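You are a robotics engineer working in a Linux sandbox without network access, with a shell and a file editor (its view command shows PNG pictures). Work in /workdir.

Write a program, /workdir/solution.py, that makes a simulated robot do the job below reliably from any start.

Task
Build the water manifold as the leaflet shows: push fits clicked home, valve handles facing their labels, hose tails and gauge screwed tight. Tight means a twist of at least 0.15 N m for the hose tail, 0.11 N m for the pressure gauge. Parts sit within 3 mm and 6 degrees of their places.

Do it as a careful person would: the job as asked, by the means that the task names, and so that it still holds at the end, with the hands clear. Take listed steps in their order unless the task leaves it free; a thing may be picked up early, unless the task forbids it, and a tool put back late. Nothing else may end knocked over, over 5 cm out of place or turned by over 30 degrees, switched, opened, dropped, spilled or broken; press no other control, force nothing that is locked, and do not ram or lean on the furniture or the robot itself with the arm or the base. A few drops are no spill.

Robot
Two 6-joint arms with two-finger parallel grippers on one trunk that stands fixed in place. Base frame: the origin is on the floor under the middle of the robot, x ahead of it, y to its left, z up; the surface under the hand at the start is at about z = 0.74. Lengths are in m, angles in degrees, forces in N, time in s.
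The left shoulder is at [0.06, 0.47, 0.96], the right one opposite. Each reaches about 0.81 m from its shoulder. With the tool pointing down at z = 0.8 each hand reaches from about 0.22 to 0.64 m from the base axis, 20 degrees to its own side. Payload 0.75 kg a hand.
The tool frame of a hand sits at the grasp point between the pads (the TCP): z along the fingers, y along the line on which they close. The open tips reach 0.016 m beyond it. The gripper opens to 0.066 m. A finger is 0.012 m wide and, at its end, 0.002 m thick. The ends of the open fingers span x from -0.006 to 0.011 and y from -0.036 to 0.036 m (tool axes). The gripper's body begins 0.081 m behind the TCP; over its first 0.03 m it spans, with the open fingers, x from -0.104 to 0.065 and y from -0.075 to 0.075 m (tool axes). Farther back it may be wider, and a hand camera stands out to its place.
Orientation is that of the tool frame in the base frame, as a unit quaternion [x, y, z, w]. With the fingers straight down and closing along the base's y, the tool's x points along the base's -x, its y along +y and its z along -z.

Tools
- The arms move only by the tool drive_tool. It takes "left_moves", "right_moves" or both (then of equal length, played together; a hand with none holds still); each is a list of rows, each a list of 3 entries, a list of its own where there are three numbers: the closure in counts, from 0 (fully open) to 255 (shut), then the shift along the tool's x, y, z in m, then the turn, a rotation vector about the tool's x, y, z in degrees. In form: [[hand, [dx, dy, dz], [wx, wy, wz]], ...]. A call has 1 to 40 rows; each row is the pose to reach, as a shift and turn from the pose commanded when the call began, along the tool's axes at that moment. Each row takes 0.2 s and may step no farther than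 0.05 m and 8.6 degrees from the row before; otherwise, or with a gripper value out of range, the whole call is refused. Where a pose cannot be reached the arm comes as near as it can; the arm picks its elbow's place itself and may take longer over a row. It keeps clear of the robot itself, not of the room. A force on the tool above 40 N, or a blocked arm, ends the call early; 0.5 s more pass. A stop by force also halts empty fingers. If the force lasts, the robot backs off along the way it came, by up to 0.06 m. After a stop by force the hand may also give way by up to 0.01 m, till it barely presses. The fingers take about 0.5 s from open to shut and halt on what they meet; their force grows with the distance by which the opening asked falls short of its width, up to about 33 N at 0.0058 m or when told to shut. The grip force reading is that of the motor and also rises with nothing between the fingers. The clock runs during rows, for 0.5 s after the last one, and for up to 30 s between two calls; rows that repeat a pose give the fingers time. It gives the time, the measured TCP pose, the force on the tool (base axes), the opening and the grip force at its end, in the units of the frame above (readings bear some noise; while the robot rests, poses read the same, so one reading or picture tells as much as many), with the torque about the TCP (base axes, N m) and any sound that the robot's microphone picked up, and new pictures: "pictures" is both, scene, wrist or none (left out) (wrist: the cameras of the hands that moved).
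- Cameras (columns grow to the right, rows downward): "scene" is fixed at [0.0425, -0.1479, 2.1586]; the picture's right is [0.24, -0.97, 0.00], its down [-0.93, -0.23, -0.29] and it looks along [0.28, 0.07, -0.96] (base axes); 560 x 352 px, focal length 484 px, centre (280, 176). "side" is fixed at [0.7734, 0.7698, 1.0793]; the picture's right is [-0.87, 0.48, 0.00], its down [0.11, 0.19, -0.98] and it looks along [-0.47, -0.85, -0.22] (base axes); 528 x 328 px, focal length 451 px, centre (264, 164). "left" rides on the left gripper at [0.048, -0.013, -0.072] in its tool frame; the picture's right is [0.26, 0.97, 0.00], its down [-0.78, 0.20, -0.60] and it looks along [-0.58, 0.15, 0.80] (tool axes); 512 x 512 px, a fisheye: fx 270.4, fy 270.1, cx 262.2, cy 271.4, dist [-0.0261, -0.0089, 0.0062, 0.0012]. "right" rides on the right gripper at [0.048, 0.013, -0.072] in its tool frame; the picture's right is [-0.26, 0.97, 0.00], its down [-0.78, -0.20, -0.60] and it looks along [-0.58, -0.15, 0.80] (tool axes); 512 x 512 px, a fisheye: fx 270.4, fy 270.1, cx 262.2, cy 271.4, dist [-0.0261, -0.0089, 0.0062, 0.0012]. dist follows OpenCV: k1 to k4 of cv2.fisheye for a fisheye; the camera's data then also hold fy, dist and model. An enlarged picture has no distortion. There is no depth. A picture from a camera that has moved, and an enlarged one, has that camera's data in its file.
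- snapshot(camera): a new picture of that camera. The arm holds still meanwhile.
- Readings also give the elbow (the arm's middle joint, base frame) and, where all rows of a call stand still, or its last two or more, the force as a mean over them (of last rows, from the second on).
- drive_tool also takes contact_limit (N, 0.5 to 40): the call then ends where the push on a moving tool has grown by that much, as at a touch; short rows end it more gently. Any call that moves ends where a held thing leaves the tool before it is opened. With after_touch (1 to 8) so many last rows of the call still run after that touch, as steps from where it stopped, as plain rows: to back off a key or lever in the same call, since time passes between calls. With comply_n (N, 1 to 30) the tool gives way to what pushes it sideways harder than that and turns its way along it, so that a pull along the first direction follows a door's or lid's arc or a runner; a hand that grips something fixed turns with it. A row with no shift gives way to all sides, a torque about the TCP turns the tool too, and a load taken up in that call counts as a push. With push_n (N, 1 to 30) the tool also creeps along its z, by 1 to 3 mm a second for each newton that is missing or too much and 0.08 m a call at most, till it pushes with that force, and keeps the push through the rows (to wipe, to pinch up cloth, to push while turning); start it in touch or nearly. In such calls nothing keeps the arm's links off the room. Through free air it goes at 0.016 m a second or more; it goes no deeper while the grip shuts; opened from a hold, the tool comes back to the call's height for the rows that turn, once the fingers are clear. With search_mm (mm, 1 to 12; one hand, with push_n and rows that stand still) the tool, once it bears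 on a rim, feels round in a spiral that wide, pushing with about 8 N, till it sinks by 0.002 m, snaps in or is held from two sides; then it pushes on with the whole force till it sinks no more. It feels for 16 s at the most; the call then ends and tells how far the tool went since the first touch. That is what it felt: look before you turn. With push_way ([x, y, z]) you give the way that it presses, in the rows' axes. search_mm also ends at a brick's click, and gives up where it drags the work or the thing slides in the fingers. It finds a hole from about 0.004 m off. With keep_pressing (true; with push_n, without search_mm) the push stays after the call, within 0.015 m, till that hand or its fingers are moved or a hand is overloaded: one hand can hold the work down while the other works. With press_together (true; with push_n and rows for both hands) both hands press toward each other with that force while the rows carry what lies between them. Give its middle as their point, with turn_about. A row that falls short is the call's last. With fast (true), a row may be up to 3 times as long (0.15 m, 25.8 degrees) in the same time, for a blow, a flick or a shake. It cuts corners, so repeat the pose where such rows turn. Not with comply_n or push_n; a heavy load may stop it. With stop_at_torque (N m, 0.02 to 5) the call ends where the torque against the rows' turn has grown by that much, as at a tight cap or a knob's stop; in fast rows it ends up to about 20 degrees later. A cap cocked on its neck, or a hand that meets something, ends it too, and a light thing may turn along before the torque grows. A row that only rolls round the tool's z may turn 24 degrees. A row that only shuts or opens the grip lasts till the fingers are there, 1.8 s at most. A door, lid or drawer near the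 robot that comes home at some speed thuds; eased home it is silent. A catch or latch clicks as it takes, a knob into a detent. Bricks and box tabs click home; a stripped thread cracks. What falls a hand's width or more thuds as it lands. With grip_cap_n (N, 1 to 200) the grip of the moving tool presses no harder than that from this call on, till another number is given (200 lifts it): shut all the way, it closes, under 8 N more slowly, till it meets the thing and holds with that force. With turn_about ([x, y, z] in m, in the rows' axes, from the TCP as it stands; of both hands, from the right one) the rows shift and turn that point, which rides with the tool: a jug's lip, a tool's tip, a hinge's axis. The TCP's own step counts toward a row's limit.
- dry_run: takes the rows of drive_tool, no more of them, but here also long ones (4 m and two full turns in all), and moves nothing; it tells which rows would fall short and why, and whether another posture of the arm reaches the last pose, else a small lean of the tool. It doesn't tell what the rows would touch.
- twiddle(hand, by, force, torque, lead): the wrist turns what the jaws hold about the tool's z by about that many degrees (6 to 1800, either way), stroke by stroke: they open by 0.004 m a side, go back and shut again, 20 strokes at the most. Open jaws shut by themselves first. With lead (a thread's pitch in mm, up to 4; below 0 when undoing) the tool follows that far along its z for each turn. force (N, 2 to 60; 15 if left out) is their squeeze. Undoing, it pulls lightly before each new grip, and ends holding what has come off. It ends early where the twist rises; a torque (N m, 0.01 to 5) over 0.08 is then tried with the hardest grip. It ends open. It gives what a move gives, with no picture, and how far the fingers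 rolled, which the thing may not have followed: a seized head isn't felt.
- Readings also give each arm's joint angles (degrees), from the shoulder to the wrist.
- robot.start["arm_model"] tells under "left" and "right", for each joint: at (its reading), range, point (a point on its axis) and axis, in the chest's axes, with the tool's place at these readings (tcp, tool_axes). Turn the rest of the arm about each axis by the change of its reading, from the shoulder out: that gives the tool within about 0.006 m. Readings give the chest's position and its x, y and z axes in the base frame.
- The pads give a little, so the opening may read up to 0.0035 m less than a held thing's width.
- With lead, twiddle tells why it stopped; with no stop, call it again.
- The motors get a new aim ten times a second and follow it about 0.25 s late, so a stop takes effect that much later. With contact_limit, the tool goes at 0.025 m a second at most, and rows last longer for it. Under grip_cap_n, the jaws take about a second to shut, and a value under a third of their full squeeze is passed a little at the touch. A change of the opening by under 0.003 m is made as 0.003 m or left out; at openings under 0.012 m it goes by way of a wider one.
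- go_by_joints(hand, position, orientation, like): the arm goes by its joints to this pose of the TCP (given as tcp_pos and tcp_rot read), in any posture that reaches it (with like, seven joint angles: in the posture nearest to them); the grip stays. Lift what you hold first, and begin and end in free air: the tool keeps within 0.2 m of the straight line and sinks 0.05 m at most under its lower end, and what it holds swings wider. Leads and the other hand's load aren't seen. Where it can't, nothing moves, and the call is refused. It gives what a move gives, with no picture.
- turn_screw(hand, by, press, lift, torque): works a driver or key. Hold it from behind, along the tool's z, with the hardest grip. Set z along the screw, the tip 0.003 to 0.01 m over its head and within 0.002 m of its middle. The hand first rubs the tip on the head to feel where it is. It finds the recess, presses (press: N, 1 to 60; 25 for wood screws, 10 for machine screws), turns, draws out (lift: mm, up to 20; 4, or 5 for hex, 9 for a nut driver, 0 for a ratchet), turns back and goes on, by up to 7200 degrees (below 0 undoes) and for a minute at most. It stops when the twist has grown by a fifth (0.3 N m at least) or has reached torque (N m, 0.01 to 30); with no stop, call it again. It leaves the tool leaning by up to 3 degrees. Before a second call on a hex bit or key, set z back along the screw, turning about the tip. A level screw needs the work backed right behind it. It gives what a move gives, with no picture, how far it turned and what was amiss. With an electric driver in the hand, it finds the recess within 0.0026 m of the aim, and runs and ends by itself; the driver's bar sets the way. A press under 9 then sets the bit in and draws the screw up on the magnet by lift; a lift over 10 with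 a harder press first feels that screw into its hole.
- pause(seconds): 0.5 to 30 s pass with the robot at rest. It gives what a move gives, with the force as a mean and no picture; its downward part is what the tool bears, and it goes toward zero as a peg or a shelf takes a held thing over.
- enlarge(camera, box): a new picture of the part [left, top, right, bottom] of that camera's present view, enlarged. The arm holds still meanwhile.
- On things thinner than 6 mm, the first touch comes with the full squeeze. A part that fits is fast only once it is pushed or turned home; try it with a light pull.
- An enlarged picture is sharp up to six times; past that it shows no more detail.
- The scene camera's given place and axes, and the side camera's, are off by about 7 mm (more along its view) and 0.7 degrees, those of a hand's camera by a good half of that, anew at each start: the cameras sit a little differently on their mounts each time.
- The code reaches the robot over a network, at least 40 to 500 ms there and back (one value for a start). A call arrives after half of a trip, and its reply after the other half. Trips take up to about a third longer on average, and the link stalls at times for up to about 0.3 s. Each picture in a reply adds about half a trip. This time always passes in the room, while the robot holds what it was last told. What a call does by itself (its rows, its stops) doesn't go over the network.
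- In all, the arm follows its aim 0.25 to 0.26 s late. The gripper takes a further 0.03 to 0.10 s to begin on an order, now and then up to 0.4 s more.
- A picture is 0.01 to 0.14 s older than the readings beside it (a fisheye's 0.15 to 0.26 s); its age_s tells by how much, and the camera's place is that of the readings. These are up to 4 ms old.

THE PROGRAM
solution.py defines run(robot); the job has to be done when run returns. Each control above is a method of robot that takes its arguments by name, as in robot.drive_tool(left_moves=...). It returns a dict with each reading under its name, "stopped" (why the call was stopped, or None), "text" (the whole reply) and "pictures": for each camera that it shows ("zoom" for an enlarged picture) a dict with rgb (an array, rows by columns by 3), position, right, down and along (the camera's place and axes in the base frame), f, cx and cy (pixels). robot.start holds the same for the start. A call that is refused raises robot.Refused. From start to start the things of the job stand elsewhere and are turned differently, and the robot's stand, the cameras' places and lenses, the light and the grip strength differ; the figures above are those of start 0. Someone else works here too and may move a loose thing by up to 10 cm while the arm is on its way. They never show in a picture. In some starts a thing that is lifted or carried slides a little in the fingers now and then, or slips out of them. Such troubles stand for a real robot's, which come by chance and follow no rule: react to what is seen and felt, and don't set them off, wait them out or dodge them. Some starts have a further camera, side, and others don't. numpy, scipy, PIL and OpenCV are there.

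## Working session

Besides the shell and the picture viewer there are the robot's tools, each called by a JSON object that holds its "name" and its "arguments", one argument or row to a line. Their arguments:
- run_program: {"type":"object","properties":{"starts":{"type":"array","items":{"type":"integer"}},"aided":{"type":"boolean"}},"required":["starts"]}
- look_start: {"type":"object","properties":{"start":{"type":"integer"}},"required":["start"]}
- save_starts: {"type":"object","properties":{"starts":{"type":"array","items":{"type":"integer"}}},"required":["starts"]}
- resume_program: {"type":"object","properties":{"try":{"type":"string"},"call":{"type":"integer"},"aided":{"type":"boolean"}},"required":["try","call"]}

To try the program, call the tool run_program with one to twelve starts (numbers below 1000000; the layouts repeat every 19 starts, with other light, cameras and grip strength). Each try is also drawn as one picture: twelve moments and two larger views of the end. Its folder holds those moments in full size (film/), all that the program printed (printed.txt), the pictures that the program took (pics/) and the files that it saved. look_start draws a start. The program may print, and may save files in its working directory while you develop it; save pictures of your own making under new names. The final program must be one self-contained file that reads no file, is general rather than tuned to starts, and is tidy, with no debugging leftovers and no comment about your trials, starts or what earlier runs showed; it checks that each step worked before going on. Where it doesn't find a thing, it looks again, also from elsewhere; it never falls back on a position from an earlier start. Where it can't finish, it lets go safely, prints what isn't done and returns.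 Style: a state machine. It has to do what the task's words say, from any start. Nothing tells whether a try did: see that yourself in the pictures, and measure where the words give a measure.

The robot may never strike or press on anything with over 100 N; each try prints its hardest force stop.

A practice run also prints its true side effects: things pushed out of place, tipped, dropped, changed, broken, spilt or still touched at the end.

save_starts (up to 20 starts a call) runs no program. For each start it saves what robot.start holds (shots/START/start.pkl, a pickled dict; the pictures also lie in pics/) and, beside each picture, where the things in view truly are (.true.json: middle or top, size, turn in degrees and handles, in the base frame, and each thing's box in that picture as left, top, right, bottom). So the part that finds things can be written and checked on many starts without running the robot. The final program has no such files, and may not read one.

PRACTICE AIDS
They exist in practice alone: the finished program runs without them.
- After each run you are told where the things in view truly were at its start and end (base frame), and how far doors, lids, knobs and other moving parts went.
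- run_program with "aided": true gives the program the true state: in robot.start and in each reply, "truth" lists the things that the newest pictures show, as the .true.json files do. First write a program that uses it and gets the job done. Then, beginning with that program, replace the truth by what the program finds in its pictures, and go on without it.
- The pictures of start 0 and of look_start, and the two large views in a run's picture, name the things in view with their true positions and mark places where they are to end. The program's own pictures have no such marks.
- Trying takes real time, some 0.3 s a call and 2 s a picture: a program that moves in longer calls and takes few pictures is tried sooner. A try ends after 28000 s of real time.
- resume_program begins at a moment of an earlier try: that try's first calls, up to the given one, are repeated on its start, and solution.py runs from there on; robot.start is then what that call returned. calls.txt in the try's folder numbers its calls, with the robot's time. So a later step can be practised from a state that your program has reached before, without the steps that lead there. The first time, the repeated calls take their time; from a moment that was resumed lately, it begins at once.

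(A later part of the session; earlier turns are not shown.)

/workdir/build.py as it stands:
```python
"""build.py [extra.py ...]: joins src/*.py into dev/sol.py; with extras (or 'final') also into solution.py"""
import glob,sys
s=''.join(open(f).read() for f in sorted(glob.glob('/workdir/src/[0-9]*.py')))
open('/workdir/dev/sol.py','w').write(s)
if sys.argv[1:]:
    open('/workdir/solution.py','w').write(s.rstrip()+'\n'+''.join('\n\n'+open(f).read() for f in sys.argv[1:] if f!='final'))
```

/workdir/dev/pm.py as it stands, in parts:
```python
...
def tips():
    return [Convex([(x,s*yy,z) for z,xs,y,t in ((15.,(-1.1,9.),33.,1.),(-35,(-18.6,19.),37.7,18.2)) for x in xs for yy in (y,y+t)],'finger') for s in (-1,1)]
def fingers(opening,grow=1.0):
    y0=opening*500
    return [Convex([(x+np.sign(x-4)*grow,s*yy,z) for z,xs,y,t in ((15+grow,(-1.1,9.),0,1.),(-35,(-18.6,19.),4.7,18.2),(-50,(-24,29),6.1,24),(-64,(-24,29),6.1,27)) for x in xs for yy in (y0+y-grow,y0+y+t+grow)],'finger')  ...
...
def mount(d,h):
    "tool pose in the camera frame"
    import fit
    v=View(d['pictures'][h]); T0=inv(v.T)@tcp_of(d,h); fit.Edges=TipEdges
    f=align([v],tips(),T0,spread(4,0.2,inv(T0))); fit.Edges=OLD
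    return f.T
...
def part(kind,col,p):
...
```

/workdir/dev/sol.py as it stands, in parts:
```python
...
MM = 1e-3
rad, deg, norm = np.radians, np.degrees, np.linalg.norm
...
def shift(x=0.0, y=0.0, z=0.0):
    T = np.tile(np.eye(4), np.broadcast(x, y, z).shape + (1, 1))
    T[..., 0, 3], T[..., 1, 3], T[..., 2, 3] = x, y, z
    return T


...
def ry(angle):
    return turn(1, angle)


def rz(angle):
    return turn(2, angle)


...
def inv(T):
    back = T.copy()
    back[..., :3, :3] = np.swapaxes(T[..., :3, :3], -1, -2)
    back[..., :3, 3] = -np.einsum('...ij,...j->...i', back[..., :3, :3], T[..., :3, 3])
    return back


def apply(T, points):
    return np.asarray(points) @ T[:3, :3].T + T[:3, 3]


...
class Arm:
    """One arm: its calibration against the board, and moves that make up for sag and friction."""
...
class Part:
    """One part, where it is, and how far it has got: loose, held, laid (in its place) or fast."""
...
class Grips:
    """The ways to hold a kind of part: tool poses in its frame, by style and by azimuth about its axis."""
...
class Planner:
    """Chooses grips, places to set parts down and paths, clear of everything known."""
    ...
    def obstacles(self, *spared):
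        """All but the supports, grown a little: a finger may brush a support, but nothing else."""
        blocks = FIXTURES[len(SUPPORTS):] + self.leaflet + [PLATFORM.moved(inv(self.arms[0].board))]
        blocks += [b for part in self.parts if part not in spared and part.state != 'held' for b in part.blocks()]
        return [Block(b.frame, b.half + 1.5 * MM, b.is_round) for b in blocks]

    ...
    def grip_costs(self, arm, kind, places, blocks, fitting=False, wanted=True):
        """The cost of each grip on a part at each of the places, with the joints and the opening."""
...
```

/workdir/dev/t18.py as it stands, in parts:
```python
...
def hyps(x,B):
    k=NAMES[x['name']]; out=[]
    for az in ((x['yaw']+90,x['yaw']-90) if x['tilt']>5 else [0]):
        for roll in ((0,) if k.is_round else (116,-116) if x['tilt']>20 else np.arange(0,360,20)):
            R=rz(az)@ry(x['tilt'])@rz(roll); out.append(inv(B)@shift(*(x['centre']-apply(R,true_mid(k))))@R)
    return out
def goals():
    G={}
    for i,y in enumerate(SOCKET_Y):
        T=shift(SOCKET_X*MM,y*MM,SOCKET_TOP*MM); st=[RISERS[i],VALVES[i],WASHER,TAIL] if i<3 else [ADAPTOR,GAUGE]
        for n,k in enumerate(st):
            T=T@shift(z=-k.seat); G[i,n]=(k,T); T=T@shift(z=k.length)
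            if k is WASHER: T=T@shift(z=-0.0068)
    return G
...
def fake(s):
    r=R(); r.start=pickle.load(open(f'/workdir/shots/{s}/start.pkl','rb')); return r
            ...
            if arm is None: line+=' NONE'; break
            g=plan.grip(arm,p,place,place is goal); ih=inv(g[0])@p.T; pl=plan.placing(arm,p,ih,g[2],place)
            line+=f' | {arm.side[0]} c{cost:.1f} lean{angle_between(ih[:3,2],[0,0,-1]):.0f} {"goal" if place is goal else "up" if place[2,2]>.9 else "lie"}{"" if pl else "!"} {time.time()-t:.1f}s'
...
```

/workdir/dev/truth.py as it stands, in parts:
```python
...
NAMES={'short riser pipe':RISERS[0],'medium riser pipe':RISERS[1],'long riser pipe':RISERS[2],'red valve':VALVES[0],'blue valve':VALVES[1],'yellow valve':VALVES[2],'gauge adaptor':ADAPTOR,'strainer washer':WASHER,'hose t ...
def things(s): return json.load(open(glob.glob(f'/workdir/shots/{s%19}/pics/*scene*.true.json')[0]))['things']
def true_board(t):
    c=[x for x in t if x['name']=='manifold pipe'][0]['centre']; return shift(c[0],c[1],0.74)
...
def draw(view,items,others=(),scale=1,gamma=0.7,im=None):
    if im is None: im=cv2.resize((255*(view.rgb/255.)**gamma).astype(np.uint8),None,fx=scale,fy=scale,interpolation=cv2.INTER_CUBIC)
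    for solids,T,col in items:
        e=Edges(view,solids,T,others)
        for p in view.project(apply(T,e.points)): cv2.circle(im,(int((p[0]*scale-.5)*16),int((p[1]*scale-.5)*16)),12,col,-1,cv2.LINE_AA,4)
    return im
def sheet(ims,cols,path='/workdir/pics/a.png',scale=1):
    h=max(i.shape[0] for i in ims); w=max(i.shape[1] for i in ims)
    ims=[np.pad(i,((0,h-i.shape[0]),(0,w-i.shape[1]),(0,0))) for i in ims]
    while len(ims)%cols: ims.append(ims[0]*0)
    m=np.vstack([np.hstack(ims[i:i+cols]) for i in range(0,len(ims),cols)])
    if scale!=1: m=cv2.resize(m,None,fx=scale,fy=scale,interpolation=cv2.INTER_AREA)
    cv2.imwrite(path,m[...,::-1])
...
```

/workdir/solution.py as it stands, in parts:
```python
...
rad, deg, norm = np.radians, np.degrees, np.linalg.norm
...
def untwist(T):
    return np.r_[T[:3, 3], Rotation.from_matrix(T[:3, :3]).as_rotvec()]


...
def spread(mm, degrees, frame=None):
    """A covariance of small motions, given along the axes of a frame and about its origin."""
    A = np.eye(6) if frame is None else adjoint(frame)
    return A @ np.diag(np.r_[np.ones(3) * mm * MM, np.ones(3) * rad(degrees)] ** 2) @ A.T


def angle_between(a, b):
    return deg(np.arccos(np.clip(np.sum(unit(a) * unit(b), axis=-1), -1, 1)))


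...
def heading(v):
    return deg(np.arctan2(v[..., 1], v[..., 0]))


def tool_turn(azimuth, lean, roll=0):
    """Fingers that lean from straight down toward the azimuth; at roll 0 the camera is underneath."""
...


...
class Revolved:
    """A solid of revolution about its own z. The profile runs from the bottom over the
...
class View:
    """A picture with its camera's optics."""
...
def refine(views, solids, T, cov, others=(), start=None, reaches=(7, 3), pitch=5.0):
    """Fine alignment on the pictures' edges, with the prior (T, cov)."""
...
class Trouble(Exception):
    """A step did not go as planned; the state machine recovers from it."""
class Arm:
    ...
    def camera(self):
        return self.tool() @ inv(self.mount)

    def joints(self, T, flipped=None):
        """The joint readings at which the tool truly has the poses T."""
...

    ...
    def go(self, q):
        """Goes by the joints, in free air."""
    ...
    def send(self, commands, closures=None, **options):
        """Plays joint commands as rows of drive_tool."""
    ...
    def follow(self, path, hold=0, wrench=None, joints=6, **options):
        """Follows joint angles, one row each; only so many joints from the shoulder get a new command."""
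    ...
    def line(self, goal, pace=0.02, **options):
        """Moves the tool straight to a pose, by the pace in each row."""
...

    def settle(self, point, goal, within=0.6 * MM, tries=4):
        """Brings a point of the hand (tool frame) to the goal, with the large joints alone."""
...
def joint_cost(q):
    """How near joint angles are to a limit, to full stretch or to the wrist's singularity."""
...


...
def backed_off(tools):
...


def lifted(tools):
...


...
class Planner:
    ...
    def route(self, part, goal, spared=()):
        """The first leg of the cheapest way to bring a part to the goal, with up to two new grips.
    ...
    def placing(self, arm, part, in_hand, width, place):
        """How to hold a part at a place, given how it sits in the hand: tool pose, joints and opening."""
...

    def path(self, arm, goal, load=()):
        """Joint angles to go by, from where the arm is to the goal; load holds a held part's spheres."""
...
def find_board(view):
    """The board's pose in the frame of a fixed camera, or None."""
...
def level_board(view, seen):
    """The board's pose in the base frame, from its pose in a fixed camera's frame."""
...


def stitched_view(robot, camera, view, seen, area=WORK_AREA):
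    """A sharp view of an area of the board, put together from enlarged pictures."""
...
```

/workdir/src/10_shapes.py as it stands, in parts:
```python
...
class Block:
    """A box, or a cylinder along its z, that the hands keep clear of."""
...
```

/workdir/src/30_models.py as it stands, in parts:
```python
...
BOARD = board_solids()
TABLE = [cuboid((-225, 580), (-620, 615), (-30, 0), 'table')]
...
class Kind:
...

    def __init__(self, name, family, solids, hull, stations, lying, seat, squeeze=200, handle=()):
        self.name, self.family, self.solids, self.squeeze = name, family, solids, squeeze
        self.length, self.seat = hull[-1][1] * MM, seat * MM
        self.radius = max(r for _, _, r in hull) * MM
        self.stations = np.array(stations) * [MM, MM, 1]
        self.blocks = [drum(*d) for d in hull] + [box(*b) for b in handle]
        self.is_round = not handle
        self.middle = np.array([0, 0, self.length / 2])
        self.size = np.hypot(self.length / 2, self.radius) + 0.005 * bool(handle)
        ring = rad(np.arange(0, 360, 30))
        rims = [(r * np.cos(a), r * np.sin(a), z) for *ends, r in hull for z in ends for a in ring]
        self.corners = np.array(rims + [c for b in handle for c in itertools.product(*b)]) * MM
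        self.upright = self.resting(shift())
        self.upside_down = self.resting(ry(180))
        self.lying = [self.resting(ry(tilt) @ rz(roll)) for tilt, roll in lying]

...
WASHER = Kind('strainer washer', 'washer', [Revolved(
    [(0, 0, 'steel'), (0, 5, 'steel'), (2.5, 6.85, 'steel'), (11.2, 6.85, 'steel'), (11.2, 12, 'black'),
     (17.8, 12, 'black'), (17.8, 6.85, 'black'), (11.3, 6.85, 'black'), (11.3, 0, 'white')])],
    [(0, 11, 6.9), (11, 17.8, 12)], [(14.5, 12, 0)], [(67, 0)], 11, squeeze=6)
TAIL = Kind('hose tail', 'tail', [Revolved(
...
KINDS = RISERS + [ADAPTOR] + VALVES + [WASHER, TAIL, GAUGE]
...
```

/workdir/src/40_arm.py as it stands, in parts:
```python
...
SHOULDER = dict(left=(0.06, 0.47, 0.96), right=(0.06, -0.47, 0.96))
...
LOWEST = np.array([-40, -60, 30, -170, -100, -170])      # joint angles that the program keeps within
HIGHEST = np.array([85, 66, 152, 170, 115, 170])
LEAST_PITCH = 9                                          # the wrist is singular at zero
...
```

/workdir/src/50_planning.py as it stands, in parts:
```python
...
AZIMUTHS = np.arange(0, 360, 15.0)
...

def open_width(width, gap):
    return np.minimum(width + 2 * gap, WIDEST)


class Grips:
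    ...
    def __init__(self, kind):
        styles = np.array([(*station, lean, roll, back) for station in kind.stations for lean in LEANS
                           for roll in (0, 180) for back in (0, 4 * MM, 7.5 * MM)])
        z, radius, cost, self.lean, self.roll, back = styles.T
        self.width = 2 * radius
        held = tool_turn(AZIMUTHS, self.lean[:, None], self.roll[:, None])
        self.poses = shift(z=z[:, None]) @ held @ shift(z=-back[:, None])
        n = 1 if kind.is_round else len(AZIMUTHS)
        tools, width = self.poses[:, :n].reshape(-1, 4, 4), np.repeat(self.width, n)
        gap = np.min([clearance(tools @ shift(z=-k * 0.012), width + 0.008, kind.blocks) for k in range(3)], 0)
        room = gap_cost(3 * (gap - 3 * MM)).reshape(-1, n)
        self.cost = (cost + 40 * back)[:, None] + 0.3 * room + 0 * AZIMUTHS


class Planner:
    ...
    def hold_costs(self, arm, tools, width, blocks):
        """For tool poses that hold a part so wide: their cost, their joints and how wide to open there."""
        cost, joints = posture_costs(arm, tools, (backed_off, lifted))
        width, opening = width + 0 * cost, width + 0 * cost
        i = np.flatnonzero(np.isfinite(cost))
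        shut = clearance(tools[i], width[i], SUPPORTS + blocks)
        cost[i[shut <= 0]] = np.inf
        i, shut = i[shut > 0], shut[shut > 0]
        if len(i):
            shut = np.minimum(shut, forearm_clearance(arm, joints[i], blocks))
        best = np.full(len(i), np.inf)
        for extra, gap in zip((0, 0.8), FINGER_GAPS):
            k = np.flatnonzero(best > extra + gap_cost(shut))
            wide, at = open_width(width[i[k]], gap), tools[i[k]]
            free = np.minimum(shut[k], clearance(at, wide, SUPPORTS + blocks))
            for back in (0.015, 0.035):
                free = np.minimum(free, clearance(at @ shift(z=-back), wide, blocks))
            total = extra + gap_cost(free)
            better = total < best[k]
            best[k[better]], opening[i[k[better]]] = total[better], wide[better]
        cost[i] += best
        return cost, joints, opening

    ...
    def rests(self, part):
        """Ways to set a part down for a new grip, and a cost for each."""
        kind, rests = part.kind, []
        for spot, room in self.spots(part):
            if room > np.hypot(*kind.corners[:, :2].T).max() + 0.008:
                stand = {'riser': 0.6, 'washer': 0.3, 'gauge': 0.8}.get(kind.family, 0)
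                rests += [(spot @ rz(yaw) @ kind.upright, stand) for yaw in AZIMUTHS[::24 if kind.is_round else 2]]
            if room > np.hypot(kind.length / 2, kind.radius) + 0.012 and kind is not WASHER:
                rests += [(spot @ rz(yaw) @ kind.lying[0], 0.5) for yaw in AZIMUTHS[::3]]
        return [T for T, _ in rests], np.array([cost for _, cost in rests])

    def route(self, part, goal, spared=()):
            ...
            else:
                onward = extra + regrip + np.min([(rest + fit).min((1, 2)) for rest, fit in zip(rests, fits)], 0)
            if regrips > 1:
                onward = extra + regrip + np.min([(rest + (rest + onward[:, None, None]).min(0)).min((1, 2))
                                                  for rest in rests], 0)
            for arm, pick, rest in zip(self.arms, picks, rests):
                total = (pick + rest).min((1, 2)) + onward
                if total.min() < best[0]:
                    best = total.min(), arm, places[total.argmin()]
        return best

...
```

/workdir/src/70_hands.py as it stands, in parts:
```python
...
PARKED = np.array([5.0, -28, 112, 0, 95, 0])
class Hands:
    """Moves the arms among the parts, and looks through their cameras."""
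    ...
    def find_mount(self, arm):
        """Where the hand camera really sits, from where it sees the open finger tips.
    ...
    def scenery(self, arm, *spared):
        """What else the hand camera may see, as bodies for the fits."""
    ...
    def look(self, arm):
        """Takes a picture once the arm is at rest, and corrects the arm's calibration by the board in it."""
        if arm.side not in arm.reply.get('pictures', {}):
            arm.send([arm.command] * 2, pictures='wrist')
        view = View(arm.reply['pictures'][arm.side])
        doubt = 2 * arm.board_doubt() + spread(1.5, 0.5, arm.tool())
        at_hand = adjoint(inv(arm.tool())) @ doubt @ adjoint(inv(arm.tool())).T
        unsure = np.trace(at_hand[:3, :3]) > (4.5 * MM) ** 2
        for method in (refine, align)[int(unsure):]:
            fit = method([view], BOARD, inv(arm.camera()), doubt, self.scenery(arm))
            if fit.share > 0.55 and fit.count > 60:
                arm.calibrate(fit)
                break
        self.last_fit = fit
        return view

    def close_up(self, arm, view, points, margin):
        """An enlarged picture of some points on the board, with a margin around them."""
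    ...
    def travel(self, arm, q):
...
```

```bash
cd /workdir && sed -i 's/        width, opening = width + 0 \* cost, width + 0 \* cost/        width, opening = np.full(len(tools), width), np.zeros(len(tools))/' src/50_planning.py && python build.py && cd dev && sed -i 's/g=plan.grip(arm,p,place,place is goal); ih/g=plan.grip(arm,p,place,place is goal)\n            if g is None: line+=" NOGRIP"; break\n            ih/' t18.py && time python t18.py 0 1 2
```

```text
start 0 [ 0.47 -0.04] 14 0.7
red riser       [-120.  258.   25.]  | l c4.3 lean75 goal 0.7s
blue riser      [-174.  213.   24.]  | l c2.5 lean75 goal 0.5s
yellow riser    [126. 214.  24.]  | l c7.1 lean85 goal 2.6s
gauge adaptor   [ -95. -183.   29.]  | r c5.3 lean85 goal 0.5s
red valve       [118.  67.  32.]  NONE
blue valve      [-73. 383.  32.]  NOGRIP
yellow valve    [-114.  147.   32.]  NOGRIP
strainer washer [ 102. -207.   21.]  NOGRIP
strainer washer [-102. -305.   21.]  NOGRIP
strainer washer [-116. -397.   21.]  NOGRIP
hose tail       [-139.   61.   27.]  | l c3.8 lean85 goal 0.7s
hose tail       [-52. 303.  27.]  | l c3.7 lean95 goal 0.6s
hose tail       [-155. -299.   27.]  | r c5.4 lean95 goal 0.6s
pressure gauge  [ 177. -270.   18.]  | r c1.4 lean30 goal 0.5s
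start 1 [0.52 0.01] 14 0.5
red riser       [134. 397.  24.]  | l c2.9 lean75 goal 0.6s
blue riser      [101. 339.  25.]  | l c2.5 lean95 goal 0.7s
yellow riser    [-128.  153.   25.]  | l c3.2 lean50 goal 0.9s
gauge adaptor   [ 116. -214.   29.]  NONE
red valve       [ 52. 434.  20.]  | l c5.2 lean85 goal 0.3s
blue valve      [136. 199.  32.]  NONE
yellow valve    [-96. 362.  32.]  NOGRIP
strainer washer [ -82. -132.   21.]  NOGRIP
strainer washer [-126. -166.   21.]  NOGRIP
strainer washer [ -48. -364.   21.]  NOGRIP
hose tail       [-151.  -22.   27.]  | l c3.2 lean85 goal 0.7s
hose tail       [106.  93.  27.]  NONE
hose tail       [-191.  182.   19.]  | l c4.7 lean85 goal 0.7s
pressure gauge  [  39. -375.   30.]  | r c1.3 lean58 goal 0.4s
start 2 [ 0.47 -0.04] 14 0.6
red riser       [ 99. 382.  24.]  | l c2.5 lean85 goal 0.7s
blue riser      [ 12. 217.  48.]  | l c0.8 lean50 goal 0.9s
yellow riser    [-104.    2.   25.]  | l c2.1 lean66 goal 0.7s
gauge adaptor   [ -73. -286.   34.]  | r c1.9 lean0 goal 0.5s
red valve       [ 22. 366.  32.]  NOGRIP
blue valve      [-114.  354.   32.]  NOGRIP
yellow valve    [-143.  264.   32.]  NOGRIP
strainer washer [ 128. -229.   21.]  NOGRIP
strainer washer [ -47. -360.   21.]  NOGRIP
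strainer washer [-111. -397.   21.]  NOGRIP
hose tail       [ -82. -132.   27.]  | r c5.8 lean110 goal 1.7s
hose tail       [-174.  -82.   27.]  | r c4.8 lean95 goal 0.8s
hose tail       [-108. -183.   27.]  | r c4.1 lean66 goal 0.7s
pressure gauge  [ 184. -261.   18.]  | r c1.7 lean30 goal 0.4s
real	0m43.840s
user	0m50.511s
sys	0m0.634s
```

```bash
cd /workdir/dev && cat > t19.py <<'E'
from t18 import *
for k in KINDS:
    g=Grips(k); ok=np.isfinite(g.cost).any(1); print(k.name,ok.sum(),len(ok),sorted(set(zip(g.lean[ok],g.roll[ok])))[:40] if k in(WASHER,) else '')
def setup(s):
    tr=things(s); B=true_board(tr); arms=[Arm(fake(s),side,B) for side in('left','right')]
    plan=Planner(arms); plan.leaflet=[Block(shift(0.19,0,0)@ry(28)@shift(0.01,0,0.15),[0.01,0.34,0.15])]
    rng=np.random.default_rng(s)
    for x in tr:
        if x['name'] in NAMES: h=hyps(x,B); plan.parts.append(Part(NAMES[x['name']],h[rng.integers(len(h))]))
    return plan,arms
for s in (0,1):
  plan,arms=setup(s); G=goals()
  for p in plan.parts:
    o=[]
    for blocks in (plan.obstacles(p),[b for b in plan.obstacles(*plan.parts)][:-2],):
        o.append([ (int(np.isfinite(t).sum()),round(float(t.min()),1)) for t in (plan.grip_costs(a,p.kind,[p.T],blocks)[0] for a in arms)])
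    print(s,p.kind.name,(p.middle*1000).round(),p.T[:3,2],o)
  for key,(k,T) in G.items():
    print(key,k.name,[ (int(np.isfinite(t).sum()),round(float(t.min()),1)) for t in (plan.grip_costs(a,k,[T],plan.obstacles(),True)[0] for a in arms)])
E
python t19.py
```

```text
red riser 360 360 
blue riser 450 450 
yellow riser 608 630 
gauge adaptor 180 270 
red valve 105 180 
blue valve 105 180 
yellow valve 105 180 
strainer washer 90 90 [(np.float64(0.0), np.float64(0.0)), (np.float64(0.0), np.float64(180.0)), (np.float64(15.0), np.float64(0.0)), (np.float64(15.0), np.float64(180.0)), (np.float64(30.0), np.float64(0.0)), (np.float64(30.0), np.float64(180.0)), (np.float64(40.0), np.float64(0.0)), (np.float64(40.0), np.float64(180.0)), (np.float64(50.0), np.float64(0.0)), (np.float64(50.0), np.float64(180.0)), (np.float64(58.0), np.float64(0.0)), (np.float64(58.0), np.float64(180.0)), (np.float64(66.0), np.float64(0.0)), (np.float64(66.0), np.float64(180.0)), (np.float64(75.0), np.float64(0.0)), (np.float64(75.0), np.float64(180.0)), (np.float64(85.0), np.float64(0.0)), (np.float64(85.0), np.float64(180.0)), (np.float64(95.0), np.float64(0.0)), (np.float64(95.0), np.float64(180.0)), (np.float64(110.0), np.float64(0.0)), (np.float64(110.0), np.float64(180.0)), (np.float64(125.0), np.float64(0.0)), (np.float64(125.0), np.float64(180.0)), (np.float64(140.0), np.float64(0.0)), (np.float64(140.0), np.float64(180.0)), (np.float64(160.0), np.float64(0.0)), (np.float64(160.0), np.float64(180.0)), (np.float64(180.0), np.float64(0.0)), (np.float64(180.0), np.float64(180.0))]
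hose tail 106 180 
pressure gauge 90 90 
0 strainer washer [-116. -397.   21.] [0. 0. 1.] [[(0, inf), (307, 0.7)], [(0, inf), (328, 0.7)]]
0 strainer washer [ 102. -207.   21.] [0. 0. 1.] [[(0, inf), (170, 0.7)], [(0, inf), (170, 0.7)]]
0 strainer washer [-102. -305.   21.] [0. 0. 1.] [[(0, inf), (117, 0.7)], [(0, inf), (249, 0.7)]]
0 red riser [-120.  258.   25.] [-0.41 -0.91  0.  ] [[(55, 1.1), (0, inf)], [(92, 1.1), (0, inf)]]
0 red valve [118.  67.  32.] [-0.92 -0.39  0.  ] [[(0, inf), (0, inf)], [(0, inf), (0, inf)]]
0 hose tail [-52. 303.  27.] [ 0.36 -0.86 -0.36] [[(86, 0.6), (0, inf)], [(102, 0.6), (0, inf)]]
0 blue riser [-174.  213.   24.] [0.62 0.79 0.02] [[(48, 1.4), (0, inf)], [(144, 1.4), (22, 1.5)]]
0 blue valve [-73. 383.  32.] [ 0.91 -0.42  0.  ] [[(19, 1.4), (0, inf)], [(19, 1.4), (0, inf)]]
0 hose tail [-139.   61.   27.] [ 0.73  0.59 -0.36] [[(59, 0.6), (32, 0.6)], [(89, 0.6), (64, 0.6)]]
0 yellow riser [126. 214.  24.] [0.96 0.28 0.  ] [[(36, 1.4), (0, inf)], [(36, 1.4), (0, inf)]]
0 yellow valve [-114.  147.   32.] [0.29 0.96 0.  ] [[(21, 1.4), (4, 1.7)], [(21, 1.4), (4, 1.7)]]
0 hose tail [-155. -299.   27.] [-0.93 -0.11 -0.36] [[(0, inf), (52, 0.6)], [(0, inf), (73, 0.6)]]
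0 gauge adaptor [ -95. -183.   29.] [ 0.48 -0.87  0.  ] [[(0, inf), (87, 2.0)], [(0, inf), (87, 2.0)]]
0 pressure gauge [ 177. -270.   18.] [0. 0. 1.] [[(0, inf), (49, 0.5)], [(0, inf), (180, 0.3)]]
(0, 0) red riser [(905, 0.6), (169, 0.6)]
(0, 1) red valve [(230, 0.3), (29, 0.3)]
(0, 2) strainer washer [(558, 0.3), (220, 0.3)]
(0, 3) hose tail [(698, 0.3), (273, 0.3)]
(1, 0) blue riser [(832, 0.4), (801, 0.4)]
(1, 1) blue valve [(133, 0.3), (130, 0.3)]
(1, 2) strainer washer [(395, 0.3), (398, 0.3)]
(1, 3) hose tail [(484, 0.3), (482, 0.3)]
(2, 0) yellow riser [(700, 0.3), (2695, 0.3)]
(2, 1) yellow valve [(43, 0.3), (214, 0.3)]
(2, 2) strainer washer [(245, 0.3), (578, 0.3)]
(2, 3) hose tail [(308, 0.3), (714, 0.3)]
(3, 0) gauge adaptor [(2, 3.1), (422, 1.3)]
(3, 1) pressure gauge [(18, 0.8), (794, 0.3)]
1 strainer washer [ -82. -132.   21.] [0. 0. 1.] [[(7, 1.5), (262, 0.7)], [(12, 0.9), (281, 0.7)]]
1 strainer washer [-126. -166.   21.] [0. 0. 1.] [[(6, 1.0), (299, 0.7)], [(8, 1.0), (328, 0.7)]]
1 strainer washer [ -48. -364.   21.] [0. 0. 1.] [[(0, inf), (319, 0.7)], [(0, inf), (332, 0.7)]]
1 red riser [134. 397.  24.] [-1.   -0.02  0.  ] [[(156, 1.0), (0, inf)], [(226, 1.0), (0, inf)]]
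1 red valve [ 52. 434.  20.] [ 0.98 -0.17  0.  ] [[(20, 1.4), (0, inf)], [(20, 1.4), (0, inf)]]
1 hose tail [-191.  182.   19.] [0.8  0.6  0.07] [[(7, 2.1), (0, inf)], [(14, 2.1), (0, inf)]]
1 blue riser [101. 339.  25.] [1.   0.03 0.  ] [[(53, 1.3), (0, inf)], [(57, 1.3), (0, inf)]]
1 blue valve [136. 199.  32.] [-0.91  0.41  0.  ] [[(1, 4.6), (0, inf)], [(1, 4.6), (0, inf)]]
1 hose tail [106.  93.  27.] [ 0.93  0.07 -0.36] [[(5, 1.9), (0, inf)], [(5, 1.9), (0, inf)]]
1 yellow riser [-128.  153.   25.] [-0.79  0.62  0.  ] [[(67, 1.2), (0, inf)], [(77, 1.2), (0, inf)]]
1 yellow valve [-96. 362.  32.] [-0.81  0.59  0.  ] [[(21, 1.6), (0, inf)], [(21, 1.6), (0, inf)]]
1 hose tail [-151.  -22.   27.] [ 0.16  0.92 -0.36] [[(66, 0.6), (62, 0.6)], [(71, 0.6), (62, 0.6)]]
1 gauge adaptor [ 116. -214.   29.] [ 0.45 -0.89  0.  ] [[(0, inf), (0, inf)], [(0, inf), (0, inf)]]
1 pressure gauge [  39. -375.   30.] [0. 0. 1.] [[(0, inf), (554, 0.3)], [(0, inf), (564, 0.3)]]
(0, 0) red riser [(946, 0.6), (3, 1.9)]
(0, 1) red valve [(200, 0.3), (0, inf)]
(0, 2) strainer washer [(569, 0.3), (48, 1.0)]
(0, 3) hose tail [(711, 0.3), (74, 1.1)]
(1, 0) blue riser [(900, 0.4), (352, 0.4)]
(1, 1) blue valve [(177, 0.3), (44, 0.3)]
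(1, 2) strainer washer [(400, 0.3), (211, 0.3)]
(1, 3) hose tail [(491, 0.3), (260, 0.3)]
(2, 0) yellow riser [(789, 0.3), (1288, 0.3)]
(2, 1) yellow valve [(78, 0.3), (165, 0.3)]
(2, 2) strainer washer [(244, 0.3), (381, 0.3)]
(2, 3) hose tail [(303, 0.3), (467, 0.3)]
(3, 0) gauge adaptor [(12, 3.2), (261, 1.9)]
(3, 1) pressure gauge [(50, 0.5), (485, 0.3)]
```

```bash
cd /workdir/dev && python - <<'E'
from t18 import *
st=fake(0).start
for j in st['arm_model']['left']['joints'] if isinstance(st['arm_model']['left'],dict) and 'joints' in st['arm_model']['left'] else [st['arm_model']['left']]: print(j)
print([ (s,true_board(things(s))[:2,3]) for s in range(19)])
E
grep -rn "fall\|short" ../runs/00[3-9]*/printed.txt ../runs/010*/printed.txt | cut -c1-260 | head -20
```

```text
{'at': [44.05, 20.93, 0.0, 77.58, 0.07, 82.47, 43.77], 'range': [[-175.0, 175.0], [-104.0, 70.0], [0.0, 0.0], [2.0, 178.0], [-175.0, 175.0], [-105.0, 126.0], [-175.0, 175.0]], 'point': [[0.06, 0.47, -0.048], [0.06, 0.47, 0.0], [0.06, 0.47, 0.0], [0.177, 0.3568, 0.2589], [0.3192, 0.2193, 0.2294], [0.3903, 0.1506, 0.2146], [0.3889, 0.1517, 0.1099]], 'axis': [[0.0, 0.0, -1.0], [0.6952, 0.7188, 0.0], [0.0, 0.0, 0.0], [0.6952, 0.7188, 0.0], [-0.7109, 0.6876, 0.1478], [0.6951, 0.7189, -0.0012], [0.013, -0.0109, 0.9999]], 'slides': [False, False, False, False, False, False, False], 'tcp': [0.3877, 0.1527, 0.0149], 'tool_axes': [[-0.9999, 0.0038, 0.0123], [0.0039, 0.9999, 0.0108], [-0.0122, 0.0109, -0.9999]]}
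[(0, array([ 0.47, -0.04])), (1, array([0.52, 0.01])), (2, array([ 0.47, -0.04])), (3, array([0.52, 0.11])), (4, array([0.52, 0.01])), (5, array([0.47, 0.06])), (6, array([0.52, 0.11])), (7, array([0.52, 0.01])), (8, array([0.47, 0.01])), (9, array([0.47, 0.06])), (10, array([0.52, 0.06])), (11, array([ 0.47, -0.04])), (12, array([ 0.52, -0.09])), (13, array([0.52, 0.01])), (14, array([0.52, 0.01])), (15, array([0.52, 0.01])), (16, array([0.47, 0.06])), (17, array([0.52, 0.01])), (18, array([0.52, 0.01]))]
../runs/004_start13/printed.txt:1:[{'name': 'strainer washer', 'centre': [0.411, -0.163, 0.761], 'size': [0.024, 0.024, 0.018], 'yaw': -179.0, 'tilt': 0, 'foot_top_z': [0.752, 0.77]}, {'name': 'strainer washer', 'centre': [0.398, -0.351, 0.761], 'size': [0.024
../runs/004_start13/printed.txt:2:left hand would fall short: row 1 (row 1: the arm is stretched; short by 0.115 m and 0.0 degrees; no clear posture reaches the last pose from here)
../runs/004_start13/printed.txt:3:{'stopped': None, 'text': 'right hand would fall short: row 1 (row 1: the arm is stretched; short by 0.118 m and 0.0 degrees; no clear posture reaches the last pose from here)', 'right hand would fall short': 'row 1 (row 1: th
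../runs/004_start13/printed.txt:4:{'stopped': None, 'text': 'right hand would fall short: row 1 (row 1: the arm is stretched; short by 0.017 m and 0.0 degrees; no clear posture reaches the last pose from here; it does with the tool turned by [30.0, 0.0, 0.0] d
```

```bash
cd /workdir && python - <<'E'
s=open('src/40_arm.py').read()
s=s.replace("HIGHEST = np.array([85, 66, 152,","HIGHEST = np.array([85, 68, 152,")
open('src/40_arm.py','w').write(s)
s=open('src/50_planning.py').read()
s=s.replace("for roll in (0, 180) for back in (0, 4 * MM, 7.5 * MM)])","for roll in (0, 180) for back in kind.backs])")
s=s.replace("held @ shift(z=-back[:, None])","held @ inv(pad_point(back))[:, None]")
s=s.replace("self.cost = (cost + 40 * back)[:, None]","self.cost = (cost + (back / 0.01) ** 2 / 2)[:, None]")
s=s.replace('''def open_width(''','''def pad_point(back):
    """The middle of the pads, so far from the TCP toward the tips."""
    return shift(2.5 * MM + 0.1 * back, 0, back)


def open_width(''')
s=s.replace("rests += [(spot @ rz(yaw) @ kind.lying[0], 0.5) for yaw in AZIMUTHS[::3]]","lying = min(kind.lying, key=lambda T: norm(T[2, :3] - part.T[2, :3]))\n                rests += [(spot @ rz(yaw) @ lying, 0.5) for yaw in AZIMUTHS[::3]]")
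s=s.replace('''                    best = total.min(), arm, places[total.argmin()]
        return best''','''                    best = total.min(), arm, places[total.argmin()]
        return best if np.isfinite(best[0]) else (np.inf, None, None)''')
open('src/50_planning.py','w').write(s)
s=open('src/30_models.py').read()
s=s.replace("squeeze=200, handle=()):","squeeze=200, handle=(), backs=(0, 4, 8, 11)):")
s=s.replace("        self.stations = np.array(stations) * [MM, MM, 1]\n","        self.stations, self.backs = np.array(stations) * [MM, MM, 1], np.array(backs) * MM\n")
s=s.replace("11, squeeze=6)","11, squeeze=6, backs=(9, 11, 12.5))")
open('src/30_models.py','w').write(s)
E
python build.py; cd dev; cat > t19.py <<'E'
from t18 import *
def setup(s):
    tr=things(s); B=true_board(tr); arms=[Arm(fake(s),side,B) for side in('left','right')]
    plan=Planner(arms); plan.leaflet=[Block(shift(0.19,0,0)@ry(28)@shift(0.01,0,0.15),[0.01,0.34,0.15])]
    rng=np.random.default_rng(s)
    for x in tr:
        if x['name'] in NAMES: h=hyps(x,B); plan.parts.append(Part(NAMES[x['name']],h[rng.integers(len(h))]))
    return plan,arms
if __name__=='__main__':
 for s in range(19):
  plan,arms=setup(s); G=goals()
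  for p in plan.parts:
    far=min(norm((apply(arms[0].board,p.middle)-SHOULDER[a.side])[:2]) for a in arms)
    o=[[ (int(np.isfinite(t).sum()),round(float(t.min()),1)) for t in (plan.grip_costs(a,p.kind,[p.T],blocks)[0] for a in arms)] for blocks in (plan.obstacles(p),)]
    if min(o[0][0][1],o[0][1][1])>3 or far>0.66:
        o.append([ (int(np.isfinite(t).sum()),round(float(t.min()),1)) for t in (plan.grip_costs(a,p.kind,[p.T],plan.obstacles(*plan.parts)[:-2])[0] for a in arms)])
        print(s,p.kind.name,(p.middle*1000).round(),p.T[:3,2],round(far,3),o)
E
time python t19.py
```

```text
0 red valve [118.  67.  32.] [-0.92 -0.39  0.  ] 0.685 [[(0, inf), (0, inf)], [(0, inf), (0, inf)]]
1 hose tail [106.  93.  27.] [ 0.93  0.07 -0.36] 0.67 [[(7, 1.9), (0, inf)], [(7, 1.9), (0, inf)]]
1 gauge adaptor [ 116. -214.   29.] [ 0.45 -0.89  0.  ] 0.63 [[(0, inf), (0, inf)], [(0, inf), (0, inf)]]
4 red valve [155. 290.  27.] [-0.02 -1.    0.  ] 0.633 [[(8, 3.8), (0, inf)], [(8, 3.8), (0, inf)]]
4 blue valve [118. 419.  20.] [ 1.   -0.02  0.  ] 0.574 [[(5, 3.5), (0, inf)], [(5, 3.5), (0, inf)]]
6 gauge adaptor [  92. -173.   29.] [-0.67 -0.74  0.  ] 0.682 [[(0, inf), (11, 2.1)], [(0, inf), (11, 2.1)]]
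7 blue valve [130. 191.  32.] [-0.99 -0.14  0.  ] 0.644 [[(0, inf), (0, inf)], [(0, inf), (0, inf)]]
7 yellow valve [123. 118.  32.] [0.14 0.99 0.  ] 0.671 [[(7, 2.2), (0, inf)], [(7, 2.2), (0, inf)]]
11 blue valve [ 94. 166.  34.] [-0.92  0.39  0.  ] 0.606 [[(0, inf), (0, inf)], [(0, inf), (0, inf)]]
11 yellow valve [97. 62. 32.] [-0.03 -1.    0.  ] 0.673 [[(2, 2.4), (0, inf)], [(2, 2.4), (0, inf)]]
12 blue valve [126. 129.  32.] [ 0.34 -0.94  0.  ] 0.723 [[(1, 2.9), (0, inf)], [(1, 2.9), (0, inf)]]
12 gauge adaptor [ 129. -215.   29.] [ 1.   -0.05  0.  ] 0.607 [[(0, inf), (1, 4.7)], [(0, inf), (63, 0.7)]]
13 strainer washer [ 154. -167.   11.] [-0.95  0.27  0.12] 0.685 [[(0, inf), (0, inf)], [(0, inf), (0, inf)]]
13 hose tail [184. 176.  15.] [-0.92  0.18 -0.34] 0.699 [[(5, 2.5), (0, inf)], [(18, 0.7), (0, inf)]]
14 red riser [106. 200.  24.] [0.66 0.75 0.  ] 0.618 [[(20, 3.1), (0, inf)], [(20, 3.1), (0, inf)]]
14 hose tail [146.  79.  21.] [ 0.44 -0.57 -0.69] 0.712 [[(18, 0.9), (0, inf)], [(22, 0.8), (0, inf)]]
15 hose tail [110. 104.  27.] [ 0.44  0.82 -0.36] 0.668 [[(0, inf), (0, inf)], [(0, inf), (0, inf)]]
16 yellow valve [146.  81.  31.] [0.33 0.95 0.  ] 0.642 [[(0, inf), (0, inf)], [(0, inf), (0, inf)]]
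17 yellow riser [131. 151.  24.] [-0.99  0.14  0.  ] 0.662 [[(9, 1.9), (0, inf)], [(78, 1.1), (0, inf)]]
17 gauge adaptor [ 127. -234.   29.] [-0.14 -0.99  0.  ] 0.632 [[(0, inf), (0, inf)], [(0, inf), (0, inf)]]
18 blue valve [140. 133.  32.] [0.74 0.67 0.  ] 0.679 [[(0, inf), (0, inf)], [(0, inf), (0, inf)]]
real	0m42.824s
user	0m54.257s
sys	0m0.256s
```

```bash
cd /workdir && python - <<'E'
s=open('src/70_hands.py').read()
s=s.replace("        self.last_fit = fit\n","")
s+='''
    def fit(self, arm, views, part, T, doubt, method=align):
        """Fits a part that is expected at T on the board; gives its pose there and the fit."""
        seen = inv(arm.camera())
        fit = method(views, part.kind.solids, seen @ T, doubt, self.scenery(arm, part) + [(BOARD, seen)])
        return arm.camera() @ fit.T, fit

    def locate(self, arm, part):
        """Corrects a resting part's pose by a close look."""
        view = self.look(arm)
        close = self.close_up(arm, view, part.middle, part.kind.size + 0.012)
        doubt = spread([4, 4, 1.5], [3, 3, 8], inv(part.T) @ shift(*part.middle))
        T, fit = self.fit(arm, [close], part, part.T, doubt)
        log('locate', part.kind.name, round(fit.share, 2), show(inv(shift(*part.middle)) @ T @ inv(part.T) @ shift(*part.middle)))
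        if fit.share < part.kind.sure:
            raise Trouble(f'the {part.kind.name} is not where it was seen')
        part.T = tidy(part.kind, T)

    def pick(self, arm, part, place, fitting):
        """Takes a part with a grip that suits the place it is bound for, and lifts it."""
        near = None
        for _ in range(4):
            grip = self.plan.grip(arm, part, place, fitting, near)
            if grip is None:
                raise Trouble(f'no grip on the {part.kind.name}')
            tool, q, width, opening = grip
            if near is not None and np.abs(q - near).max() < 20:
                break
            self.travel(arm, arm.joints(backed_off(tool), q[4] < 0))
            arm.grip(opening, 200, hold=1, pictures='wrist')
            self.locate(arm, part)
            near = q
        if abs(arm.opening - opening) > 2 * MM:
            arm.grip(opening)
        arm.line(tool @ shift(z=-0.03))
        arm.line(tool, pace=0.012)
        miss = arm.settle(np.zeros(3), tool[:3, 3], MM)
        before = arm.tool()
        arm.grip(0, part.kind.squeeze, hold=1)
        log('pick', part.kind.name, arm.side, 'miss', (miss * 1000).round(1), 'width', width, arm.opening, arm.reply[arm.side + '_finger_force'], show(inv(before) @ arm.tool()))
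        if not -0.006 < arm.opening - width < 0.003:
            raise Trouble(f'the fingers did not close on the {part.kind.name}')
        self.held, self.in_hand, self.width, part.state = part, inv(tool) @ part.T, width, 'held'
        arm.line(lifted(arm.tool()), pace=0.015, hold=2, pictures='wrist')
        self.see_held(arm, self.look(arm), 3, 6)

    def see_held(self, arm, view, mm, degrees):
        """Measures how the held part sits between the fingers."""
        part, T = self.held, arm.tool() @ self.in_hand
        close = self.close_up(arm, view, apply(T, part.kind.corners), 0.006)
        doubt = spread([mm, 0.5, mm], [1, degrees, 1], inv(self.in_hand))
        if not part.kind.is_round:
            doubt += spread(0, [0, 0, degrees])
        T, fit = self.fit(arm, [close], part, T, doubt)
        log('held', part.kind.name, round(fit.share, 2), round(fit.count), show(inv(arm.tool()) @ T @ inv(self.in_hand)))
        if fit.share < part.kind.sure:
            raise Trouble(f'the {part.kind.name} is not seen in the hand')
        self.in_hand = inv(arm.tool()) @ T

    def carry(self, arm, place, height):
        """Brings the held part over a place; gives the tool's pose there and how wide to open."""
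        way = self.plan.placing(arm, self.held, self.in_hand, self.width, place)
        if way is None:
            raise Trouble(f'the {self.held.kind.name} cannot be held at its place')
        tool, q, opening = way
        self.travel(arm, arm.joints(lifted(tool), q[4] < 0))
        arm.line(shift(z=height) @ tool, hold=2, pictures='wrist')
        return tool, opening

    def let_go(self, arm, opening):
        """Opens the fingers and backs away along them."""
        part = self.held
        part.T, part.state, self.held = arm.tool() @ self.in_hand, 'loose', None
        arm.grip(opening, hold=1)
        arm.line(backed_off(arm.tool()), pace=0.014, hold=2, pictures='wrist')

    def set_down(self, arm, place):
        tool, opening = self.carry(arm, place, 0.015)
        self.see_held(arm, self.look(arm), 1.5, 3)
        part = self.held
        T = upright_to(tool @ self.in_hand, place)
        tool = T @ inv(self.in_hand)
        arm.line(shift(z=-0.3 * MM) @ tool, pace=0.005)
        log('set down', (arm.settle(self.in_hand[:3, 3], T[:3, 3] - [0, 0, 0.3 * MM], MM, 2) * 1000).round(1), arm.force.round(1))
        self.let_go(arm, opening)
        part.T = place
        self.locate(arm, part)
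'''
open('src/70_hands.py','w').write(s)
s=open('src/30_models.py').read()
s=s.replace("        self.is_round = not handle\n","        self.is_round = not handle\n        self.sure = 0.35\n")
s+='''def tidy(kind, T):
    """The same pose, with a round part turned about its axis so that its y is level."""
    if not kind.is_round:
        return T
    tilt = angle_between(T[:3, 2], [0, 0, 1])
    return shift(*T[:3, 3]) @ rz(heading(T[:3, 2])) @ ry(tilt) @ rz(-heading(T[:3, 2]) * (tilt < 20))


def upright_to(T, place):
    """The place, turned about its axis to be as near to T as it can."""
    turned = (inv(place) @ T)[:2, :2]
    return place @ rz(deg(np.arctan2(turned[1, 0] - turned[0, 1], turned[0, 0] + turned[1, 1])))


'''
open('src/30_models.py','w').write(s)
E
cat > dev/log.py <<'E'
import sys,pickle,time
sys.path.insert(0,'/workdir/dev')
LOG=open('log.txt','w'); CLOCK=[0.0]; CALLS=[]
def log(*a): print(f'{CLOCK[0]:6.1f}',*a,file=LOG,flush=True)
def show(T):
    d=untwist(T); return f'{(d[:3]*1000).round(1)} {deg(d[3:]).round(1)}'
np.set_printoptions(suppress=True,linewidth=200,precision=3)
_take=Arm.take
def take(arm,reply):
    r=_take(arm,reply); CLOCK[0]=reply.get('t',CLOCK[0])
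    if reply.get('stopped'): log('STOP',reply['stopped'])
    for k in reply:
        if 'sound' in k or 'hear' in k or 'micro' in k: log('SOUND',k,reply[k])
    return r
Arm.take=take
E
cat > dev/x2.py <<'E'
def setup(robot):
    import truth,t18
    arms=[Arm(robot,s,shift(0.49,0,0.74)) for s in('left','right')]
    for a in arms: a.go(PARKED)
    rep=robot.snapshot(camera='scene'); view=View(rep['pictures']['scene']); seen=find_board(view); B=level_board(view,seen)
    big=stitched_view(robot,'scene',view,seen)
    plan=Planner(arms); H=Hands(robot,arms,plan); plan.leaflet=[Block(shift(0.19,0,0)@ry(28)@shift(0.01,0,0.15),[0.01,0.34,0.15])]
    tr=rep['truth']; tr=tr['things'] if isinstance(tr,dict) else tr; TB=truth.true_board(tr); own={k.name:k for k in KINDS}
    for x in tr:
        if x['name'] in truth.NAMES:
            k=own[truth.NAMES[x['name']].name]; hs=t18.hyps(x,TB)
            sc=[refine([big],k.solids,seen@T,spread(1,2,shift(*k.middle)),[(BOARD,seen),(TABLE,seen)],pitch=3) for T in hs]
            plan.parts.append(Part(k,tidy(k,hs[int(np.argmax([f.share for f in sc]))])))
    for a,s in zip(arms,(1,-1)):
        a.board=B
        H.travel(a,a.joints(shift(-0.12,s*0.2,0.16)@tool_turn(-s*20,15),False)); H.find_mount(a); H.look(a)
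        for T in (shift(-0.03,s*0.1,0.17)@tool_turn(-s*10,45),shift(-0.05,s*0.2,0.15)@tool_turn(-s*70,25)):
            q=a.joints(T,False)
            if np.isfinite(joint_cost(q)): H.travel(a,q); H.look(a)
        log(a.side,a.offsets.round(2),(a.board-TB)[:3,3]*1000)
        H.travel(a,PARKED)
    G={key:(own[k.name],T) for key,(k,T) in t18.goals().items()}
    return arms,plan,H,G,TB

def tell(robot,TB,part):
    import truth
    tr=robot.snapshot(camera='scene')['truth']; tr=tr['things'] if isinstance(tr,dict) else tr
    for x in tr:
        if x['name']=='manifold pipe' or (x['name'] in truth.NAMES and norm(apply(inv(TB),x['centre'])-part.middle)<0.04):
            log('  truth',x['name'],(apply(inv(TB),x['centre'])*1000).round(1),x['yaw'],x.get('tilt'))

def insert(H,arm,goal,below,mode):
    part=H.held; k=part.kind
    tool,opening=H.carry(arm,goal,k.seat+0.008)
    view=H.look(arm); H.see_held(arm,view,1.5,3)
    mouth=goal[:3,3]+[0,0,k.seat]
    close=H.close_up(arm,view,mouth-[0,0,0.005],0.028); seen=inv(arm.camera())
    if below is None:
        sock=[Revolved([(-22,16.6,'pvc'),(0,16.6,'pvc'),(0,12.7,'pvc'),(-17,12.7,'bore'),(-17,0,'bore')],shift(*mouth))]
        f=refine([close],sock,seen,spread(1,0.1,shift(*mouth)),H.scenery(arm)+[(BOARD,seen)]); log('socket',round(f.share,2),round(f.count),show(shift(*-mouth)@arm.camera()@f.T@shift(*mouth)))
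        PICS.append(dict(zoom=close,solids=sock,T=f.T,others=H.scenery(arm)+[(BOARD,seen)],held=(k.solids,arm.mount@H.in_hand)))
    else:
        T,f=H.fit(arm,[close],below,below.T,spread(1,0.3,inv(below.T)@shift(*mouth)),refine); log('below',round(f.share,2),round(f.count),show(shift(*-mouth)@T@inv(below.T)@shift(*mouth)))
        PICS.append(dict(zoom=close,solids=below.kind.solids,T=f.T,others=H.scenery(arm,below)+[(BOARD,seen)],held=(k.solids,arm.mount@H.in_hand)))
    if k.is_round: goal=upright_to(tool@H.in_hand,goal)
    tool=goal@inv(H.in_hand); tip=H.in_hand[:3,3]
    def state(t):
        T=arm.tool()@H.in_hand; log('   ',t,show(inv(shift(*goal[:3,3]))@T@inv(goal)@shift(*goal[:3,3])),'F',arm.force.round(1),'T',arm.torque.round(2),'dq',(arm.command-arm.q).round(2),'open',arm.opening)
        CALLS.append((arm.side,arm.command,arm.q,arm.force,arm.torque,arm.board))
    state('hover')
    arm.line(shift(z=k.seat+0.003)@tool,pace=0.004); state('near')
    arm.settle(tip,mouth+[0,0,0.002],0.4*MM); state('settled')
    if mode==0:
        for d in (0.002,0.005,0.009,0.013,k.seat):
            arm.follow([arm.joints(shift(z=k.seat-d)@tool)]); state(f'depth {d}')
        for F in (5,10,15,20,26,32):
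            w=np.r_[0,0,F,np.cross(goal[:3,3]-arm.tool()[:3,3],[0,0,F])]
            r=arm.follow([arm.joints(tool)],wrench=w,hold=1); state(f'push {F}')
            if 'click' in r['text']: log(r['text']); break
    else:
        way=arm.tool()[2,:3]*-1
        r=arm.send([arm.command]*3,push_n=25,search_mm=3,push_way=way.tolist()); log(r['text']); state('searched')
    arm.aim=None
    arm.follow([arm.q]); state('relaxed')
    H.let_go(arm,opening); T0=part.T; H.locate(arm,part); log('final',show(inv(goal)@upright_to(goal,part.T) if k.is_round else inv(goal)@part.T))
    part.state='fast'
PICS=[]
def run(robot):
    import traceback
    t0=time.process_time(); arms,plan,H,G,TB=setup(robot); done={}
    for n,key in enumerate([(0,0),(1,0),(2,0),(3,0),(0,1),(1,1),(2,1)]):
        k,goal=G[key]; c=[p for p in plan.parts if p.kind is k and p.state=='loose']
        if not c or (key[1] and (key[0],0) not in done): continue
        p=c[0]; below=done.get((key[0],key[1]-1))
        if below: goal=shift(z=below.T[2,3]+below.kind.length-k.seat-goal[2,3])@goal
        arm=None
        try:
            for leg in range(3):
                cost,arm,place=plan.route(p,goal); log('==',k.name,cost,arm and arm.side,place is goal)
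                if arm is None: break
                for a in arms:
                    if a is not arm and np.abs(a.q-PARKED).max()>5: H.travel(a,PARKED)
                H.pick(arm,p,place,place is goal)
                if place is goal: insert(H,arm,goal,below,n%2); done[key]=p; break
                H.set_down(arm,place)
            if arm: H.travel(arm,PARKED); tell(robot,TB,p)
        except Trouble as e:
            log('TROUBLE',e)
            if H.held: break
            arm.line(backed_off(arm.tool())@shift(z=0.03)); H.travel(arm,PARKED)
    log('cpu',time.process_time()-t0)
    import truth
    truth.sheet([truth.draw(p['zoom'],[(p['solids'],p['T'],(0,255,0)),(*p['held'],(0,255,255))],p['others']) for p in PICS],4,'fits.png')
    pickle.dump(CALLS,open('calls.pkl','wb'))
E
python build.py dev/log.py dev/x2.py; python -c "import ast;ast.parse(open('solution.py').read())"
```

```text
(no output)
```

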